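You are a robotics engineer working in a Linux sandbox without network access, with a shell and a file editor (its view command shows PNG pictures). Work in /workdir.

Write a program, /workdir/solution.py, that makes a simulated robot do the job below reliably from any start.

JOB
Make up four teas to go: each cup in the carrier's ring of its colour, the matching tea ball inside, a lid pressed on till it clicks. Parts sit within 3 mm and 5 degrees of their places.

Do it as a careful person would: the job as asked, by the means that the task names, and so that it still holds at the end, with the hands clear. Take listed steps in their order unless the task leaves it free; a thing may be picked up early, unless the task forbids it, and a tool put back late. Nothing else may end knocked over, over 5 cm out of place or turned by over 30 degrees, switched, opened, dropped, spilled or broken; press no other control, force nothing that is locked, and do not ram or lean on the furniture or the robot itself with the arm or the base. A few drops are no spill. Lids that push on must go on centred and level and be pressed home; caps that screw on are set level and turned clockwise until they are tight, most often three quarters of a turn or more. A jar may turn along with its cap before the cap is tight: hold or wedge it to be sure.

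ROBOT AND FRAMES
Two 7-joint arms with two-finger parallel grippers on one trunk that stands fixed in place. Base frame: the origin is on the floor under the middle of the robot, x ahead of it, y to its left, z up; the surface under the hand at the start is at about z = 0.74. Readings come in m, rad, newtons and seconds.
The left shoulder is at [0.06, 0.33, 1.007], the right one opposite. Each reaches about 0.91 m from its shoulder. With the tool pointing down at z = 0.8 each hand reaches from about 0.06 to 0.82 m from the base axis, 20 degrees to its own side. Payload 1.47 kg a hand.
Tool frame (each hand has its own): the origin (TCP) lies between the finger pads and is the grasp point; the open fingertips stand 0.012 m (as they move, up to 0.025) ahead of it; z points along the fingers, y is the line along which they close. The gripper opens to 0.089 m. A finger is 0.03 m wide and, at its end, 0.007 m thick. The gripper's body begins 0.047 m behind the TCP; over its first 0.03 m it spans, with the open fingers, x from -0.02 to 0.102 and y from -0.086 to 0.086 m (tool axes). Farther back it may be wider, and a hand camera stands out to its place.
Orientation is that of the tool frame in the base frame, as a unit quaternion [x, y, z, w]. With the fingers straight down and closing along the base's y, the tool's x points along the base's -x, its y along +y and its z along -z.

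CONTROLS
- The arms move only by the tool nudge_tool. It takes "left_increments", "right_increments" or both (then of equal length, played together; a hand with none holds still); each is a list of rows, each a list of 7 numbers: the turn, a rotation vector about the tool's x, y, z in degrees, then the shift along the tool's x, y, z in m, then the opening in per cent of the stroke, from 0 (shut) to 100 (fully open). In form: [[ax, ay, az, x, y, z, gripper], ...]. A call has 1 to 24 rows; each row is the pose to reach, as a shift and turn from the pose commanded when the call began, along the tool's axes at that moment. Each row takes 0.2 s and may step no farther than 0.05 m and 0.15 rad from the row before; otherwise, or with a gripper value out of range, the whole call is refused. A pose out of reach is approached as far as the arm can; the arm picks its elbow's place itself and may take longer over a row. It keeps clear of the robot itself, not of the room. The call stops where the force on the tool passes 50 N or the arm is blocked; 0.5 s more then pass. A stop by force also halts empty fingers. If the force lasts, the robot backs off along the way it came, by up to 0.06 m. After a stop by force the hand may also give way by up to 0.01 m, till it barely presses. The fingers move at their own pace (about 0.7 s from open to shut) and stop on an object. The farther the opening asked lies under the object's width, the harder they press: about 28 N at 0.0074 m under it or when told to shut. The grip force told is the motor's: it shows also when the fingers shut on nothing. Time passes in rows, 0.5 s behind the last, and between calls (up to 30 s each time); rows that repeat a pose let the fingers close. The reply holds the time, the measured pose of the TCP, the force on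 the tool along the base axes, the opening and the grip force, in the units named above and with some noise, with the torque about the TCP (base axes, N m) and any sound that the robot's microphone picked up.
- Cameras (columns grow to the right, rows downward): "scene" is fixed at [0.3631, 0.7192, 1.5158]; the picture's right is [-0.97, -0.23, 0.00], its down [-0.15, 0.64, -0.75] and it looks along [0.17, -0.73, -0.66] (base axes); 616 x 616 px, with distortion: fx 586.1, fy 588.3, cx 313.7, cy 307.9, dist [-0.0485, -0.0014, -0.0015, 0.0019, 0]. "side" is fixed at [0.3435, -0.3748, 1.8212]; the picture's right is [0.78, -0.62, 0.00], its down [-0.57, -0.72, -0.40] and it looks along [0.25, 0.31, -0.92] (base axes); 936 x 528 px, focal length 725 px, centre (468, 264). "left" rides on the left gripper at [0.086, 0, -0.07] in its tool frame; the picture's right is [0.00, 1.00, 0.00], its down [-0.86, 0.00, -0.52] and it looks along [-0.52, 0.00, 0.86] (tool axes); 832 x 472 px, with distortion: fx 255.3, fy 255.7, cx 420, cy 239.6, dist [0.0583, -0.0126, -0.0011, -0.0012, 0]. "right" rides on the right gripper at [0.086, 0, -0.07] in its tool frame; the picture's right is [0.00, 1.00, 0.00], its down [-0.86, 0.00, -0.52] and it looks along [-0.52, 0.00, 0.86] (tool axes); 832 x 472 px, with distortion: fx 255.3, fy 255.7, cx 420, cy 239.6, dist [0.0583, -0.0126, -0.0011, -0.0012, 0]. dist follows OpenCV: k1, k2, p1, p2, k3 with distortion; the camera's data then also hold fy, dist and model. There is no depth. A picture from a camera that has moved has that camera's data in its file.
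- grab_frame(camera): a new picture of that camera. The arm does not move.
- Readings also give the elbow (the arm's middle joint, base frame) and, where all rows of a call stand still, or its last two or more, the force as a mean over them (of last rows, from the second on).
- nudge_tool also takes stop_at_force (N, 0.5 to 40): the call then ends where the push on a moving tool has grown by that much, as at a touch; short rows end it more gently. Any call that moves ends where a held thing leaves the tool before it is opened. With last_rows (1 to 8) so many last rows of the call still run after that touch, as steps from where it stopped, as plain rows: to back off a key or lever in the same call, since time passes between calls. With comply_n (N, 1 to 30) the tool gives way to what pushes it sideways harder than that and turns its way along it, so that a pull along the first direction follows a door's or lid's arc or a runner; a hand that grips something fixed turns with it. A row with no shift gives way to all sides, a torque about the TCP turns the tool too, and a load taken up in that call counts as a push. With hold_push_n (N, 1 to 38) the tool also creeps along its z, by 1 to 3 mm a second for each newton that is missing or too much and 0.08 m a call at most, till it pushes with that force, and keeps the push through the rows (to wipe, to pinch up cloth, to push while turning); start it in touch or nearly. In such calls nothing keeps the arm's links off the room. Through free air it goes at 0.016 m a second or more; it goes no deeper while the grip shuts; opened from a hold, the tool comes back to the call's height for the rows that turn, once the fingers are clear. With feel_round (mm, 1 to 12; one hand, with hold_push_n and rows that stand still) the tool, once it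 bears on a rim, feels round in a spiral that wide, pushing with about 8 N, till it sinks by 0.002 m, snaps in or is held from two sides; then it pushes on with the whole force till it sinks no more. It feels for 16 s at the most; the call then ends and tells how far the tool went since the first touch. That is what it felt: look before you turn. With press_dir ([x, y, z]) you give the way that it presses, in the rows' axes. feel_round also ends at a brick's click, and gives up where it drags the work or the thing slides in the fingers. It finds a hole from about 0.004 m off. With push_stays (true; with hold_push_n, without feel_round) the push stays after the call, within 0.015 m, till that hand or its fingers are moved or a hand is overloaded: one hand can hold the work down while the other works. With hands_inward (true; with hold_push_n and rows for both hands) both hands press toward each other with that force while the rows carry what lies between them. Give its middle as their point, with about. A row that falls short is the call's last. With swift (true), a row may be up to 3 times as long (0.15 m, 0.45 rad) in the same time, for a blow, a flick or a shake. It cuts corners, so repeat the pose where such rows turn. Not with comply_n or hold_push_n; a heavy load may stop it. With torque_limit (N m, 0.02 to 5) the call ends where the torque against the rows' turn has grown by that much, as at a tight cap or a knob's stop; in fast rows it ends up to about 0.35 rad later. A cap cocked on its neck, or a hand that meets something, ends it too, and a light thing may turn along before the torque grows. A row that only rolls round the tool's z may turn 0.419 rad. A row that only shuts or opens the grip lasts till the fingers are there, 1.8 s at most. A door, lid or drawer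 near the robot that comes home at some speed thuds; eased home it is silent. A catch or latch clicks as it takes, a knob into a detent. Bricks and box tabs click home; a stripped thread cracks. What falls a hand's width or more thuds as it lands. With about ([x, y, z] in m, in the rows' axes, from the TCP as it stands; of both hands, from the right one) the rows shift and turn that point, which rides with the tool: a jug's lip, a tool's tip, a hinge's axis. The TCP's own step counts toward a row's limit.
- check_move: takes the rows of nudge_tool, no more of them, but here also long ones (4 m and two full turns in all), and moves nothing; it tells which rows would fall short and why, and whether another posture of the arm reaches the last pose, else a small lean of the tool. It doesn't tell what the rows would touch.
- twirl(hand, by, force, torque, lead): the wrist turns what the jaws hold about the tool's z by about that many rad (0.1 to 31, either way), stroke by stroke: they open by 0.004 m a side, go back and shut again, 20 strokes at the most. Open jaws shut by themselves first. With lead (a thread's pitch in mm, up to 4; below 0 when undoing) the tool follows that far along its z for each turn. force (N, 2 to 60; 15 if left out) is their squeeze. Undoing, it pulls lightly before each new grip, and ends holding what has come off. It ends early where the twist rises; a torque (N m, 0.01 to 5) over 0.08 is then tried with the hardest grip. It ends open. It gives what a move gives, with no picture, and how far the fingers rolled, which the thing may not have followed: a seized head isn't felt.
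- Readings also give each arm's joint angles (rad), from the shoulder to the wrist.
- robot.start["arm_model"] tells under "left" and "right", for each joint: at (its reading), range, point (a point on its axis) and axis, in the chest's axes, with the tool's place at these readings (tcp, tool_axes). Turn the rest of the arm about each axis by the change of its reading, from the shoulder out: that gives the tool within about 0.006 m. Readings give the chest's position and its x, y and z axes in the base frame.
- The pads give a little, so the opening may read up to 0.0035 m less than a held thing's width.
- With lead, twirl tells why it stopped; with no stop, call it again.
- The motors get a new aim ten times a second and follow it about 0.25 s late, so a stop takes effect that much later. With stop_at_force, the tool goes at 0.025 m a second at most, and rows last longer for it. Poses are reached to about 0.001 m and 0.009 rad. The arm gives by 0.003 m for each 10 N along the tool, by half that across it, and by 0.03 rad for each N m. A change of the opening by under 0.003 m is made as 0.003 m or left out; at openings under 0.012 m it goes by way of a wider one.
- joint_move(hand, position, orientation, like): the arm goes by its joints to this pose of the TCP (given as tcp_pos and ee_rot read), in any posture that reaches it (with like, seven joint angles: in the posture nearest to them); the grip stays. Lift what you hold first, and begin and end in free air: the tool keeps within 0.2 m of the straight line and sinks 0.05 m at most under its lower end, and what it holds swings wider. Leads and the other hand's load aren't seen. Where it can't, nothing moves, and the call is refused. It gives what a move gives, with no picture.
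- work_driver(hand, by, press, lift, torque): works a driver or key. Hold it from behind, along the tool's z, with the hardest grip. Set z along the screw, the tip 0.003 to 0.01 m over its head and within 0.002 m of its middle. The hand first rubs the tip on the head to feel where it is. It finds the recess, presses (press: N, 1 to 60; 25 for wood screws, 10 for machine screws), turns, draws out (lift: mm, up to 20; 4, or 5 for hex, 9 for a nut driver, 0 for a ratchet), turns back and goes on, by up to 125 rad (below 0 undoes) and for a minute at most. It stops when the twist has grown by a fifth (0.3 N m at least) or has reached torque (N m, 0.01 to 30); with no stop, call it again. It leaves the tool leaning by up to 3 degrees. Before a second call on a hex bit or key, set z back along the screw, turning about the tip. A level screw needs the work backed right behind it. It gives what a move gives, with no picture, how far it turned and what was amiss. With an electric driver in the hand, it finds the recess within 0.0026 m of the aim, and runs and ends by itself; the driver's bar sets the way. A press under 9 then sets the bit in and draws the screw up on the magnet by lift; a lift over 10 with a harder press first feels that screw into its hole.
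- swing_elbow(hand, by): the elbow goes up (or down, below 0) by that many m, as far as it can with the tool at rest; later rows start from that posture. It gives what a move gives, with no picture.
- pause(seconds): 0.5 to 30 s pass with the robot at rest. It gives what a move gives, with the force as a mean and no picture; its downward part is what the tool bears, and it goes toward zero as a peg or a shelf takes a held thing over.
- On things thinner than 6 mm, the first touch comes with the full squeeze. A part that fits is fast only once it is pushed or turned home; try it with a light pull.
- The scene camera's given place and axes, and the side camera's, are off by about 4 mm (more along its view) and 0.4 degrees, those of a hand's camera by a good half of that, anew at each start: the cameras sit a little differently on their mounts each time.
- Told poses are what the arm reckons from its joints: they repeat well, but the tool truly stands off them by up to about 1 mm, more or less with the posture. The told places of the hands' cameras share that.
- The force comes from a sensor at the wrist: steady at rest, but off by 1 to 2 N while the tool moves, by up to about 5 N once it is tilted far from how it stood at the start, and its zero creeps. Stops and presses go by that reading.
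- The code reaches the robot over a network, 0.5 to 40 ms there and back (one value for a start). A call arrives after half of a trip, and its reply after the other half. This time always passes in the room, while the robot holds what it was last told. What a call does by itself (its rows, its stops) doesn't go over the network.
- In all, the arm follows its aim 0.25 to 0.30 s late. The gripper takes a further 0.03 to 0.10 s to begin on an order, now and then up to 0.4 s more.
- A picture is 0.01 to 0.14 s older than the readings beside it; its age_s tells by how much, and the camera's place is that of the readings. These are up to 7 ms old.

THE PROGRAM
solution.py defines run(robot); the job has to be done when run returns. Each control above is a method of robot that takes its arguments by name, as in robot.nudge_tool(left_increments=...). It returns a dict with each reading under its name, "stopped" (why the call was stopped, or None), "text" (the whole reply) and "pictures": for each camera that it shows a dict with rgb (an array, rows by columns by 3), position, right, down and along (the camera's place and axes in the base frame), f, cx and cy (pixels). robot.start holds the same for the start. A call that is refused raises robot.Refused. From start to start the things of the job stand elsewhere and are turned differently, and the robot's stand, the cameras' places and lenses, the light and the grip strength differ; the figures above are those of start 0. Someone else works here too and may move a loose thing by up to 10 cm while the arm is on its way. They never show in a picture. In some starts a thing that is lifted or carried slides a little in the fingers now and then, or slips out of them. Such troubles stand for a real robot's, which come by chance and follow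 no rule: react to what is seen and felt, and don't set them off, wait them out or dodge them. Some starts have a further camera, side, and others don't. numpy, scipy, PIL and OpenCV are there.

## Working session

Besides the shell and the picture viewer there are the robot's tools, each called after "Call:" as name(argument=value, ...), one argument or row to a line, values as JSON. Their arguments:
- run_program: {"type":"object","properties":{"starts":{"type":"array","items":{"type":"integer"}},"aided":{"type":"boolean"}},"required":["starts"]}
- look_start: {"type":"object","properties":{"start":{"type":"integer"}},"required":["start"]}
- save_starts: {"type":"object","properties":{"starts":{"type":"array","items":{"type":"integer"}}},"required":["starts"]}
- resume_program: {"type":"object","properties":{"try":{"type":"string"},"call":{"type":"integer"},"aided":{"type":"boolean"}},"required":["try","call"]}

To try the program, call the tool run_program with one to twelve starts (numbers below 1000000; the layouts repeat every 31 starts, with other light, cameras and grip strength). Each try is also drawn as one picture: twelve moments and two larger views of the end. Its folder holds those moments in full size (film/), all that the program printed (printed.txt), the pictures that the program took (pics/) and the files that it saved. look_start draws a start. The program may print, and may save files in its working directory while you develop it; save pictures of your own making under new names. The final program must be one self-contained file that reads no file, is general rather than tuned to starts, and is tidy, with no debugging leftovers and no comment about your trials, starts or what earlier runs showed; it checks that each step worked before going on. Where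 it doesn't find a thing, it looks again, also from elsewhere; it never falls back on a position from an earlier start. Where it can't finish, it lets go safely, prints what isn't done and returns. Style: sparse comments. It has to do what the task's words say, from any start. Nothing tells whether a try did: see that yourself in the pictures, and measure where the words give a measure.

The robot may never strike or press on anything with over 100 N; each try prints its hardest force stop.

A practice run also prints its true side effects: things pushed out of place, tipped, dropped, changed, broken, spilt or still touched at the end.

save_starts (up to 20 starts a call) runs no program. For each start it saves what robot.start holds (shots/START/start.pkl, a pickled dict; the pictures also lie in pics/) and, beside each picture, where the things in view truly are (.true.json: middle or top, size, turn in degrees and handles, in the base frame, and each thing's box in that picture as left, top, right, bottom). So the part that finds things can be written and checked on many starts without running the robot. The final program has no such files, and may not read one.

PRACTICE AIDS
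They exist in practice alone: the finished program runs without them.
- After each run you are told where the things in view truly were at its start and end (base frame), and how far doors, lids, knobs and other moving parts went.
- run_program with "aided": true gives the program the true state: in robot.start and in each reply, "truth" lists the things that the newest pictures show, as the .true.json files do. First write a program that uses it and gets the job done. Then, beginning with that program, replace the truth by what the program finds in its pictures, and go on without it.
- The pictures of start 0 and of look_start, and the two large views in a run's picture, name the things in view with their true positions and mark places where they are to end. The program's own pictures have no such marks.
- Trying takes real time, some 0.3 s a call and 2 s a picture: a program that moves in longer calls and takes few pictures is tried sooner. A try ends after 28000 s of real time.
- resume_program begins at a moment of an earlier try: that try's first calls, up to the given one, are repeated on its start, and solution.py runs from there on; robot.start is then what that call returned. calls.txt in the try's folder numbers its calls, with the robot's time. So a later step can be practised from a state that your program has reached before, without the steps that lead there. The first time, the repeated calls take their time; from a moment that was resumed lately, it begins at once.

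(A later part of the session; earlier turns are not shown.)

```bash
cd /workdir && cat src/50_job.py
```

```text
ATTEMPTS = 8
VANTAGE_POINTS = [(0.42, 0.2), (0.72, 0.35), (0.72, 0.1), (0.5, 0.5), (0.33, 0.0), (0.8, 0.5), (0.33, 0.4), (0.58, 0.25)]


class Job:
    def __init__(self, robot):
        self.robot, self.world = robot, World()
        self.arms = [Arm(robot, "left"), Arm(robot, "right")]
        self.planner = Planner(self.world, self.arms)
        self.done, self.attempts = set(), Counter()

    def other(self, arm):
        return self.arms[1 - self.arms.index(arm)]

    def picture(self, arm):
        return View(self.robot.grab_frame(camera=arm.side)["pictures"][arm.side], arm, self.other(arm))

    def look(self, arm, survey=False):
        view = self.picture(arm)
        if survey:
            self.world.map_table(view)
            self.world.find_card()
        self.world.observe(view)
        return view

    def travel(self, arm, goal):
        for _ in range(2):
            stopped = arm.move(*self.planner.route(arm, goal), stride=0.03 if arm.held else 0.045, rest=1)
            self.check_hold(arm)
            if not stopped:
                return arm.settle(goal, 0.003)
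            if "left the tool" not in stopped:
                break
        raise Trouble(f"the {arm.side} arm was stopped: {stopped}")

    def check_hold(self, arm):
        if arm.held and not arm.gripping:
            raise Trouble(f"the {arm.held.thing} slipped out")

    def park(self, arm):
        place = PARKED * [1, arm.sign, 1]
        pose = Pose(place, arm.outward(place))
        try:
            if arm.off(pose) > 0.01:
                self.travel(arm, pose)
        except Trouble:
            # A wrist that has wound itself up stops short of the place; in free air it can be unwound from there.
            if not arm.twisted(deg(95)):
                raise
            arm.move(arm.within_reach(arm.pose.at_height(place[2])))
            if arm.p[2] < TABLE + 0.2:
                raise
        for _ in range(3):
            if arm.twisted(deg(55)):
                with suppress(Trouble):
                    return arm.reposture(pose)

    def call_up(self, arm):
        """Makes room for one arm to work."""
        self.park(self.other(arm))
        if arm.twisted(deg(95)):
            self.park(arm)

    def hover(self, arm, point, height):
        """Brings the camera straight above a point, or as near as it gets."""
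        eye = np.array([point[0], point[1], TABLE + height])
        arm.opening = arm.opening if arm.held else STROKE
        pose = self.planner.best_yaw(arm, eye, CAMERA, deg(18), 0.0, arm.opening, (), after=arm.pose)[1]
        while not pose or self.planner.clearance(arm, pose, arm.opening, hold=arm.held) < 0.002:
            pose = arm.within_reach(pose_for(eye, CAMERA, arm.outward(eye), deg(30)))
            eye = eye + 0.02 * heading(arm.outward(eye)) + 0.005 * UP
        self.travel(arm, pose)

    def overlook(self, arm, point, height=0.25):
        self.hover(arm, point, height)
        return self.look(arm)

    def tour(self, near=None, arms=None):
        """Takes a hand to one vantage point after another: the nearest first, or else the least seen."""
        arms = arms or self.arms
        stops = [(arm, (x, arm.sign * y)) for arm in arms for x, y in VANTAGE_POINTS]
        if near is not None:
            stops.append((min(arms, key=lambda arm: apart(arm.shoulder, near)), tuple(near)))
        while stops:
            arm, point = min(stops, key=lambda stop: -self.world.unexplored(stop[1]) if near is None else apart(stop[1], near))
            stops.remove((arm, point))
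            try:
                self.call_up(arm)
                self.hover(arm, point, 0.31)
            except Trouble:
                continue
            yield arm

    def search(self, found, near=None, arms=None):
        """Looks from one place after another until `found` says so."""
        for arm in () if found() else self.tour(near, arms):
            self.look(arm, survey=True)
            if found():
                break
        return found()

    def survey(self):
        """Maps the table and finds how each hand's camera sits."""
        for arm in self.arms:
            self.park(arm)
        for arm in self.arms:
            self.look(arm, survey=True)
        for arm in [arm for arm in self.arms if not arm.mount.any()]:
            self.call_up(arm)
            place = np.array([0.56, arm.sign * 0.3, 1.0])
            self.travel(arm, Pose(place, arm.outward(place), deg(42)))
            self.look(arm, survey=True)
            if not self.search(lambda: self.world.carrier, (0.6, 0.0), [arm]):
                raise Trouble("the carrier was not found")
            self.calibrate(arm)
        self.search(lambda: all(self.world.count(kind) >= len(COLOURS) for kind in KINDS))

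    def calibrate(self, arm):
        for _ in range(3):
            views, before = [], self.world.carrier.origin
            for turn, back in ((65, 0.125), (0, 0.17), (-65, 0.125)):
                middle = self.world.carrier.to_world(CARRIER_TOP * UP)
                yaw = arm.outward(middle) + arm.sign * deg(turn)
                self.travel(arm, arm.within_reach(pose_for(middle, (0.03, 0, back), yaw)))
                views.append(self.look(arm, survey=True))
            if apart(before, self.world.carrier.origin) < 0.015 and self.world.calibrate(arm, views):
                return
        raise Trouble(f"the {arm.side} camera's views of the carrier do not agree")

    def examine(self, thing):
        """Finds a part that may have fallen, and how it lies."""
        world = self.world
        if thing in world.things:
            world.things.remove(thing)
        for arm in self.tour(thing.foot):
            guesses = world.postures(self.picture(arm), thing)
            if guesses:
                middle, views = guesses[0].middle, []
                for aside in (0.11, -0.11, 0.0):
                    outward = arm.outward(middle)
                    self.hover(arm, middle + aside * heading(outward + np.pi / 2) + 0.5 * abs(aside) * heading(outward),
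                               middle[2] - TABLE + 0.16 + 2 * RADIUS[thing.kind])
                    views.insert(0, self.picture(arm))
                if world.reinstate(thing, guesses[:3] + world.postures(views[0], thing)[:9], views):
                    return
        raise Trouble(f"the {thing} was not found")

    def approach(self, plan, thing):
        """Brings the open fingers round a part; returns False if it is no longer where the plan had it."""
        arm, planned, watched = plan.arm, thing.foot, thing.upright and not thing.seat
        self.call_up(arm)
        arm.opening = plan.grasp.jaws.opening
        self.travel(arm, plan.pick.moved(0.04 * UP))
        if watched and not self.still_at(arm, thing, planned, 0.008):
            return False
        pick, aimed = plan.pick.moved(thing.foot - planned), thing.foot
        arm.settle(pick.moved(0.04 * UP), 0.002)
        if arm.move(pick, stride=0.01, stop_at_force=4) and arm.off(pick) > 0.0012:
            raise Trouble(f"the fingers met something on their way to the {thing}")
        if watched and not self.still_at(arm, thing, aimed, 0.003):
            self.withdraw(arm)
            return False
        return True

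    def still_at(self, arm, thing, place, within):
        if (thing in self.look(arm).found or thing.screened) and apart(thing.foot, place) < within:
            return True
        self.robot.pause(seconds=1.0)
        return False

    def take(self, plan, thing):
        arm = plan.arm
        arm.grip(plan.grasp.jaws.shut)
        if not arm.gripping:
            arm.grip(plan.grasp.jaws.opening)
            raise Trouble(f"the fingers shut beside the {thing}")
        hold, thing.screened = hold_of(thing, arm.pose, plan.grasp), False
        arm.held = hold._replace(foot=hold.foot * [1, 0, 1])

    def lift_out(self, arm):
        way, raised = self.world.carrier.way_out(arm.held.thing), arm.pose.moved(0.02 * UP)
        if way.any():
            arm.move(arm.pose.moved(0.004 * UP), rest=1)
            arm.move(arm.pose.moved(way), stride=0.005, rest=1)
        arm.move(raised.moved(way), stride=0.01)
        self.check_hold(arm)

    def aim(self, arm, foot):
        """The pose that has the held part ready to be set down, with its foot at this place."""
        return pose_for(foot, arm.held.foot, arm.pose.yaw, *arm.held.lean)

    def bring_over(self, arm, seat, spot):
        """Carries the held part to above its place, which is measured anew from there."""
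        world, thing = self.world, arm.held.thing
        lift = lift_of(thing, seat) * UP
        for _ in range(4):
            foot, hold = world.place_of(thing, seat, spot), arm.held
            pose = self.planner.setting(arm, hold, foot, seat, arm.pose)[1]
            if not pose:
                raise Trouble(f"no way to set the {thing} down")
            self.travel(arm, arm.within_reach(pose.moved(lift)))
            view = self.look(arm)
            if not seat:
                return
            if thing.kind == "cup" and thing not in view.found and not thing.failures:
                raise Trouble(f"the {thing} has shifted in the fingers")
            if world.carrier not in view.found:
                self.overlook(arm, world.carrier.origin, 0.31)
            elif max(apart(foot, world.place_of(thing, seat)), np.linalg.norm(arm.held.foot - hold.foot)) < 0.008:
                return
        raise Trouble("the carrier cannot be made out")

    def deliver(self, arm, seat, spot):
        thing = arm.held.thing
        for _ in range(3):
            self.bring_over(arm, seat, spot)
            place = self.set_down(arm, seat, spot)
            if place is not None:
                thing.foot, thing.axis, thing.seat, thing.doubt = place, UP, seat, 1.0
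                thing.upset, thing.moves = arm.held.grasp.style == "across", thing.moves + 1
                return self.let_go(arm)
            above = self.world.place_of(thing, seat, spot) + lift_of(thing, seat) * UP
            arm.move(arm.within_reach(arm.pose.at_height(self.aim(arm, above).p[2])), stride=0.01)
            self.check_hold(arm)
        raise Trouble(f"the {thing} does not go down into its place")

    def set_down(self, arm, seat, spot):
        """Lowers the held part till it stands; returns where, or None if it did not get there."""
        thing = arm.held.thing
        place = self.world.place_of(thing, seat, spot)
        arm.settle(arm.within_reach(self.aim(arm, place + (lift_of(thing, seat) - 0.005) * UP)))
        short = headroom(arm.pose.tilt) if seat and thing.kind == "ball" else 0.0
        if seat:
            if self.lower(arm, place + (short + 0.011) * UP):
                return None
            if thing.kind == "lid":
                self.look(arm)
                place = self.world.place_of(thing, seat)
            arm.settle(self.aim(arm, place + (short + 0.009) * UP), 0.0005)
        if not self.lower(arm, place + (short or -0.003) * UP) and not seat:
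            self.lower(arm, arm.carried().foot - max(0, lowest_of_hand(arm.pose, round(arm.width, 3)) - TABLE - 0.004) * UP)
        if seat and thing.kind == "lid":
            return place if self.press(arm, place) else None
        return place if arm.carried().foot[2] < place[2] + short + (0.006 if seat else 0.012) else None

    def lower(self, arm, foot):
        """Brings the held part down to this place; tells whether it touched something."""
        touched = arm.move(self.aim(arm, foot), stride=0.01, rest=1, stop_at_force=2.5)
        self.check_hold(arm)
        return bool(touched)

    def press(self, arm, place):
        """Presses the lid till it clicks; leaning inward makes up for the arm's giving way outward."""
        way = (unit(0.28 * heading(arm.outward(arm.p)) - UP) @ arm.R).tolist()
        arm.heard.clear()
        for force in (12, 18, 22, 26, 30):
            arm.stand(4, hold_push_n=force, press_dir=way)
            if "snap" in arm.heard or arm.carried().foot[2] > place[2] + 0.0045:
                break
        arm.stand(3, hold_push_n=2, press_dir=way)
        return "snap" in arm.heard

    def let_go(self, arm):
        arm.grip(arm.held.grasp.jaws.release)
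        arm.held = None
        self.withdraw(arm)

    def withdraw(self, arm):
        pose = arm.within_reach(arm.pose.at_height(max(arm.p[2] + 0.04, TABLE + 0.13)))
        if arm.move(pose, stride=0.02, rest=1):
            arm.move(pose, stride=0.02, rest=1)
        arm.raise_elbow()

    def carry(self, plan, thing, seat):
        """Brings a part to its seat, or to the plan's spot on the table."""
        arm, goal, planned = plan.arm, seat if plan.spot is None else None, thing.foot
        try:
            if not self.approach(plan, thing):
                # If it shows from above and has not moved, something screens it from the hand's camera.
                thing.screened = thing in self.overlook(arm, thing.foot).found and apart(thing.foot, planned) < 0.004
                thing.upset = self.attempts[thing.kind, seat] > 2 and not thing.screened
                return
            self.take(plan, thing)
            self.lift_out(arm)
            self.deliver(arm, goal, plan.spot)
        except Trouble:
            thing.failures[arm, plan.grasp] += 1
            thing.upset = not thing.seat
            raise
        if goal:
            self.inspect(arm, seat)

    def shove(self, thing):
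        plan = self.planner.shoving(thing)
        if not plan:
            raise Trouble("there is no way to take it")
        start = thing.foot
        if self.approach(plan, thing):
            plan.arm.move(plan.arm.pose.moved(plan.spot - start), stride=0.004, stop_at_force=4)
            thing.foot = thing.foot + plan.spot - start
            self.withdraw(plan.arm)
        thing.upset = True

    def fetch(self, kind, seat):
        world = self.world
        if not self.search(lambda: world.loose(kind, seat)):
            self.attempts[kind, seat] += ATTEMPTS // 2
            self.examine(Thing(kind, WHITE if kind == "lid" else seat, world.carrier.origin))
        things = sorted(world.loose(kind, seat), key=lambda thing: -thing.last_seen if kind != "lid" else
                        apart(thing.foot, world.carrier.ring(seat)) + thing.misses + sum(thing.failures.values()))
        for thing in (self.planner.shut_in() if kind == "cup" else []) + things:
            goal = seat if thing.kind == "lid" else thing.colour
            plan = self.planner.plan(thing, goal) if thing.kind == kind else self.planner.staged(thing, goal)
            if plan:
                return self.carry(plan, thing, goal)
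        if things:
            self.shove(things[self.attempts[kind, seat] % len(things)])

    def recentre(self, kind, seat):
        """Slides a seated part into the middle."""
        thing = self.world.seated("lid", seat) or self.world.seated(kind, seat)
        _, arm, grasp, *_ = self.planner.nudging(thing, self.target(thing), self.arms)
        if thing.kind == "ball" and headroom(grasp.tilt):
            thing.tolerance = TOLERATED
        self.call_up(arm)
        if thing in self.inspect(arm, seat).found and thing not in self.done:
            plan = self.planner.nudging(thing, self.target(thing), [arm])
            thing.tolerance = TOLERATED
            self.attempts[kind, seat] += 1
            self.approach(plan, thing)
            self.take(plan, thing)
            for _ in range(3):
                error = (self.target(thing) - arm.carried().foot) * [1, 1, 0]
                if np.linalg.norm(error) > 0.0004:
                    arm.move(arm.pose.moved(error), rest=1, stop_at_force=4)
            shift = (arm.carried().foot - thing.foot) * [1, 1, 0]
            for rider in self.world.riders(thing):
                rider.foot = rider.foot + shift
            self.let_go(arm)
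            self.inspect(arm, seat)

    def target(self, thing):
        return self.world.place_of(thing, thing.seat) if thing.kind == "ball" else self.world.carrier.ring(thing.seat)

    def inspect(self, arm, seat):
        """Checks from straight above that the parts in one ring are there and centred."""
        world = self.world
        view = self.overlook(arm, world.carrier.ring(seat))
        if apart(view.origin, world.carrier.ring(seat)) > 0.02:
            view = self.overlook(arm, world.carrier.ring(seat))
        cup, ball, lid = (world.seated(kind, seat) for kind in KINDS)
        for thing in (lid,) if lid else (cup, ball):
            if thing in view.found and apart(thing.foot, self.target(thing)) < thing.tolerance:
                self.done.add(thing)
            else:
                self.done.discard(thing)
        if ball and ball in self.done and apart(ball.foot, world.carrier.ring(seat)) > TOLERATED:
            self.done.discard(lid or cup)
        return view

    def is_done(self, kind, seat):
        return self.world.seated(kind, seat) in self.done

    def free_hand(self, arm):
        """Leaves a hand empty and clear of the table after a step that failed."""
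        if not arm.held:
            if arm.p[2] < TABLE + 0.12:
                self.withdraw(arm)
            return
        thing = arm.held.thing
        if arm.gripping and not thing.seat:
            arm.move(arm.pose.at_height(max(arm.p[2], TABLE + 0.15)), stride=0.02)
            for spot in sorted(self.world.free_spots(thing), key=lambda spot: apart(spot, arm.p) + apart(spot, arm.shoulder)):
                if self.planner.setting(arm, arm.held, spot, None, arm.pose)[1]:
                    return self.deliver(arm, None, spot)
            arm.move(arm.pose.at_height(TABLE), stride=0.01, stop_at_force=2.5)
        if not thing.seat:
            thing.foot, thing.upset = arm.carried().foot, True
        self.let_go(arm)
        self.robot.pause(seconds=1.5)

    def next_step(self):
        for index, kind in enumerate(KINDS):
            seats = [seat for seat in COLOURS if not self.is_done(kind, seat) and self.attempts[kind, seat] < ATTEMPTS
                     and all(self.world.seated(earlier, seat) for earlier in KINDS[:index])]
            if seats:
                return kind, min(seats, key=lambda seat: (self.attempts[kind, seat] // 4,
                                                          -round(self.world.carrier.ring(seat)[0], 1)))
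        return None

    def work(self):
        checked_at = self.world.carrier.origin
        while step := self.next_step():
            self.attempts[step] += 1
            try:
                for arm in self.arms:
                    self.free_hand(arm)
                for thing in [thing for thing in self.world.things if thing.upset]:
                    self.examine(thing)
                (self.recentre if self.world.seated(*step) else self.fetch)(*step)
            except Trouble as trouble:
                print(f"{COLOURS[step[1]]} {step[0]}: {trouble}")
                self.stand_down()
            if apart(checked_at, self.world.carrier.origin) > 0.006:
                # What stands open in a carrier that has moved is checked anew.
                checked_at = self.world.carrier.origin
                self.done = {thing for thing in self.done if self.world.seated("lid", thing.seat)}

    def run(self):
        for _ in range(3):
            try:
                self.survey()
                break
            except Trouble as trouble:
                print(f"survey: {trouble}")
        if not self.world.carrier:
            return
        self.work()
        # Each finished tea is checked once more, now that its neighbours have been handled.
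        for seat in COLOURS:
            if self.is_done("lid", seat):
                self.done.discard(self.world.seated("lid", seat))
                self.attempts["lid", seat] = ATTEMPTS // 2
        self.work()

    def stand_down(self):
        for step, arm in itertools.product((self.free_hand, self.park), self.arms):
            try:
                step(arm)
            except Trouble as trouble:
                print(f"{arm.side} arm: {trouble}")


def run(robot):
    job = Job(robot)
    try:
        job.run()
    except Exception as error:
        print(f"gave up: {error!r}")
    job.stand_down()
    for kind, seat in itertools.product(KINDS, COLOURS):
        if not job.is_done(kind, seat):
            print(f"not done: the {kind} of the {COLOURS[seat]} tea")
```

```bash
cd /workdir; awk 'length > 120 {print FILENAME": "FNR": "length}' src/*.py
```

```text
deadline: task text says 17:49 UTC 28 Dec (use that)
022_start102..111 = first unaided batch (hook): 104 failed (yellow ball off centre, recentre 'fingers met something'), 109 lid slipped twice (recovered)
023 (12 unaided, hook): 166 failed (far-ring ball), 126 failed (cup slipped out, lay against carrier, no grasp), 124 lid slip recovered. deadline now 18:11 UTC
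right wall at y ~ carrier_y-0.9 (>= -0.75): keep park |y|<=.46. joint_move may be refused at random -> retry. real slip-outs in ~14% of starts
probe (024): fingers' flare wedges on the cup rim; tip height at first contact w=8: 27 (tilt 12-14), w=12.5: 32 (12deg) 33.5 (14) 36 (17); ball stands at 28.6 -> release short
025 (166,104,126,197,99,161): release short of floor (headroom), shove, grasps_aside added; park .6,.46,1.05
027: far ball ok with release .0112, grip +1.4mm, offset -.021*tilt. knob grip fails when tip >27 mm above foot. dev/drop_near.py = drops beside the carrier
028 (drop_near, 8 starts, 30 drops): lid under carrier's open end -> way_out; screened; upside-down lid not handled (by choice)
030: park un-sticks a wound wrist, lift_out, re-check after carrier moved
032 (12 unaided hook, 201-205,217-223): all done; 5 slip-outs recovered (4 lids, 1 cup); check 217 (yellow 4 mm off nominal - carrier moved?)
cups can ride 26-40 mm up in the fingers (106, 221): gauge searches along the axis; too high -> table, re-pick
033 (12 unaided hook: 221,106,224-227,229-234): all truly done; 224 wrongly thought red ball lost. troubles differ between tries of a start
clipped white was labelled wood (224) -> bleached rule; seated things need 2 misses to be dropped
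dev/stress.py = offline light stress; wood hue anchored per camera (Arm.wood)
src/20_arm.py: 143: 127
src/30_view.py: 222: 122
src/35_world.py: 37: 135
src/35_world.py: 40: 122
src/35_world.py: 83: 132
src/35_world.py: 110: 122
src/35_world.py: 171: 122
src/35_world.py: 325: 122
src/35_world.py: 348: 121
src/40_plan.py: 32: 124
src/40_plan.py: 47: 122
src/40_plan.py: 50: 131
src/40_plan.py: 53: 127
src/40_plan.py: 133: 122
src/40_plan.py: 231: 124
src/40_plan.py: 237: 131
src/40_plan.py: 238: 129
src/40_plan.py: 268: 124
src/50_job.py: 4: 121
src/50_job.py: 87: 127
src/50_job.py: 243: 124
src/50_job.py: 375: 126
```

```bash
cd /workdir && sed -n 55,95p src/35_world.py; cat dev/hook.py
```

```text
        if not seat:
            return spot
        cup = thing.kind != "cup" and self.seated("cup", seat)
        return (cup.foot if cup else self.carrier.ring(seat, CARRIER_FLOOR)) + SEAT_HEIGHT[thing.kind] * UP

    def free_spots(self, thing, room=0.06):
        spots = GRID[::10, ::10][self.bare[::10, ::10] > 0.9] + TABLE * UP
        spots = spots[(spots[:, 0] > 0.4) & (np.abs(spots[:, 1]) < 0.5)]
        gaps = [body.distance(spots + 0.01 * UP) for body in self.obstacles() if body is not thing]
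        return spots[np.min(gaps, axis=0) > room]

    @contextmanager
    def supposing(self, gone=None, added=()):
        real, self.things = self.things, [thing for thing in self.things if thing is not gone] + list(added)
        try:
            yield
        finally:
            self.things = real

    def blockers(self, view, *but):
        return view.robot + view.outlines([body for owner in self.obstacles() if owner not in but
                                           for body in owner.bodies()])

    def map_table(self, view):
        """Notes where the table is bare and where the card's front edge stands on it."""
        labels = view.plan_view(TABLE)
        wood, white = (labels == WOOD).astype(np.float32), (labels == WHITE).astype(np.float32)
        self.bare = np.maximum(self.bare, cv2.filter2D(wood, -1, disc(0.045)))
        self.looks += (labels != DARK) & (np.linalg.norm(GRID[..., :2] - view.origin[:2], axis=-1) < 1.3 * (view.origin[2] - TABLE))
        ahead, behind = np.roll(wood, 2, 0), np.roll(white, -2, 0)
        self.card_edge += ahead * behind - 0.3 * ahead * np.roll(wood, -2, 0) - 0.3 * np.roll(white, 2, 0) * behind

    def find_card(self):
        open_behind = np.roll(self.bare, -round(0.075 / CELL), 0) > 0.9
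        evidence, best = np.clip(self.card_edge, -0.6, 1) - open_behind, (0.45,)
        reach = int(CARD_HALF / CELL)
        for yaw in deg(np.arange(-30, 30.1, 1.5)):
            line = np.zeros((2 * reach + 1,) * 2, np.float32)
            end = np.round(reach * np.array([np.cos(yaw), -np.sin(yaw)])).astype(int)
            cv2.line(line, (reach - end).tolist(), (reach + end).tolist(), 1.0)
            best = max(best, (*peak_of(cv2.filter2D(evidence, -1, line / line.sum())), yaw))


# ---------------------------------------------------------------- dev hook
import pickle, time, sys, traceback
_NAME={v:k for k,v in COLOURS.items()}
class Recorder:
    def __init__(s,robot):
        s.robot=robot;s.start=robot.start;s.Refused=robot.Refused;s.f=open('rec.pkl','wb');s.n=0;s.truth=robot.start.get('truth');s.time=0
        s.dump('start',{},robot.start)
    def dump(s,name,kw,r):
        if isinstance(r,dict):
            r=dict(r);r['pictures']={k:{a:b for a,b in v.items() if a!='rgb'} for k,v in (r.get('pictures') or {}).items()}
        pickle.dump((name,kw,r),s.f);s.f.flush()
    def __getattr__(s,name):
        def call(**kw):
            try: r=getattr(s.robot,name)(**kw)
            except s.Refused as e: s.dump(name,kw,str(e));raise
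            s.n+=1;s.dump(name,kw,r);s.truth=r.get('truth');s.time=r.get('time',s.time);return r
        return call
def note(*a): print(*a,file=LOG,flush=True)
def mm(v): return ' '.join(f'{x*1000:.1f}' for x in np.atleast_1d(v))
def true_of(T,thing):
    best=None
    for t in T or []:
        n=t['name'].split()
        if n[-1]==thing.kind and _NAME.get(n[0],WHITE)==thing.colour:
            d=np.linalg.norm(np.array(t['centre'])-thing.middle)
            if best is None or d<best[0]:best=(d,t)
def instrument(robot):
    def wrap(cls,name,before=None,after=None):
        f=getattr(cls,name);f=getattr(f,'orig',f)
        def g(self,*a,**k):
            if before:before(self,*a,**k)
            r=f(self,*a,**k)
            if after:after(self,r,*a,**k)
            return r
        g.orig=f;setattr(cls,name,g)
    def looked(job,v,arm,survey=False):
        W=job.world;T=robot.truth;tag=sys._getframe(2).f_code.co_name
        if tag in('overlook','still_at'):tag=sys._getframe(3).f_code.co_name
        if tag=='g':tag=sys._getframe(4).f_code.co_name
        s=f'    #{robot.n} {tag} {arm.side[0]} n={"".join(str(sum(t.kind==k for t in W.things)) for k in KINDS)}'
        off=np.zeros(3)
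        car=[t for t in T or [] if 'carrier' in t['name']]
        if W.carrier in v.found:
            s+=' car'
            if car: off=(W.carrier.origin-car[0]['centre'])*[1,1,0];s+=f'({mm(off[:2])})'
        if arm.held:
            t=arm.held.thing;s+=f' held{"" if t in v.found else "(NOT GAUGED)"} foot[{mm(arm.held.foot)}] lev{np.degrees(arm.held.lean).round(1)}';q=true_of(T,t)
            if q: s+=f' err[{mm(t.middle-q["centre"]-off)}] tilt {np.degrees(np.arccos(min(1,t.axis[2]))):.1f}/{q["tilt"]}'
        for t in W.things:
            q=true_of(T,t)
            if t in v.found and q and not(arm.held and t is arm.held.thing):
                e=t.middle-q['centre']
                if np.linalg.norm(e)>(0.012 if survey else 0.005): s+=f' !{t} err[{mm(e)}]'
                elif t.seat and apart(t.foot,v.origin)<0.03: s+=f' {t.kind} off[{mm((t.foot-W.carrier.ring(t.seat))[:2])}] err[{mm((e-off)[:2])}]'
            elif t in v.found and t.seat and apart(t.foot,v.origin)<0.03: s+=f' {t.kind} off[{mm((t.foot-W.carrier.ring(t.seat))[:2])}]'
            elif t in v.found and T is not None and not q and not(arm.held and t is arm.held.thing): s+=f' ?{t} {t.foot[:2].round(3)}'
        note(s)
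    wrap(Job,'look',after=looked)
    wrap(Job,'fetch',before=lambda j,k,s:note(f'FETCH {k} {COLOURS[s]} call {robot.n} t={robot.time:.0f}'))
    wrap(Job,'recentre',before=lambda j,k,s:note(f'RECENTRE {k} {COLOURS[s]} call {robot.n}'))
    def troubled(e,*a): Exception.__init__(e,*a);note('TROUBLE',*a,'call',robot.n)
    Trouble.__init__=troubled
    def pose_s(t): return f'{t} mid {t.middle.round(3)} lean {np.degrees(np.arccos(np.clip(t.axis[2],-1,1))):.0f} az {np.degrees(np.arctan2(t.axis[1],t.axis[0])):.0f} seat {t.seat}'
    def reinstated(w,r,t,g,v):
        q=true_of(robot.truth,t);note(f'  EXAMINED #{robot.n}',r,pose_s(t),'true',q and (q['centre'],q['tilt']))
    wrap(World,'reinstate',after=reinstated)
    wrap(World,'postures',after=lambda w,r,v,t:note(f'    #{robot.n} postures',len(r),r and pose_s(r[0])))
    wrap(Job,'approach',before=lambda j,p,t:note(f'  plan {t} {t.foot[:2].round(3)} {p.arm.side} {p.grasp.style} tilt {np.degrees(p.pick.tilt):.0f}>{np.degrees(p.grasp.tilt):.0f} cost {p.cost:.2f} spot {p.spot}'),after=lambda j,r,p,t:r or note('  MOVED/UNSEEN'))
    wrap(Job,'press',after=lambda j,r,a,p:note('    pressed',r,a.heard,a.force,mm(a.carried().foot-p)))
    wrap(Job,'set_down',after=lambda j,r,a,s,p:r is not None or note('    SETDOWN FAILED',a.p,a.force,a.stopped))
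    wrap(Job,'survey',after=lambda j,r:note('SURVEY',[(str(t),t.foot[:2].round(2).tolist()) for t in j.world.things],j.world.card and j.world.card.origin.round(3)))
    wrap(World,'calibrate',after=lambda w,r,a,v:note('  calib',r,mm(a.mount[:3]),np.degrees(a.mount[3:]).round(2)))
    wrap(Arm,'reposture',before=lambda a,p:note('  reposture',a.side,a.joints))
_run=run
def run(robot):
    global LOG
    LOG=open('log.txt','w');rec=Recorder(robot);instrument(rec);t0=time.time()
    try: _run(rec)
    except Exception: note('CRASH',traceback.format_exc());raise
    note('END calls',rec.n,'robot s',round(rec.time),'real s',round(time.time()-t0),'cpu',round(time.process_time()))
```

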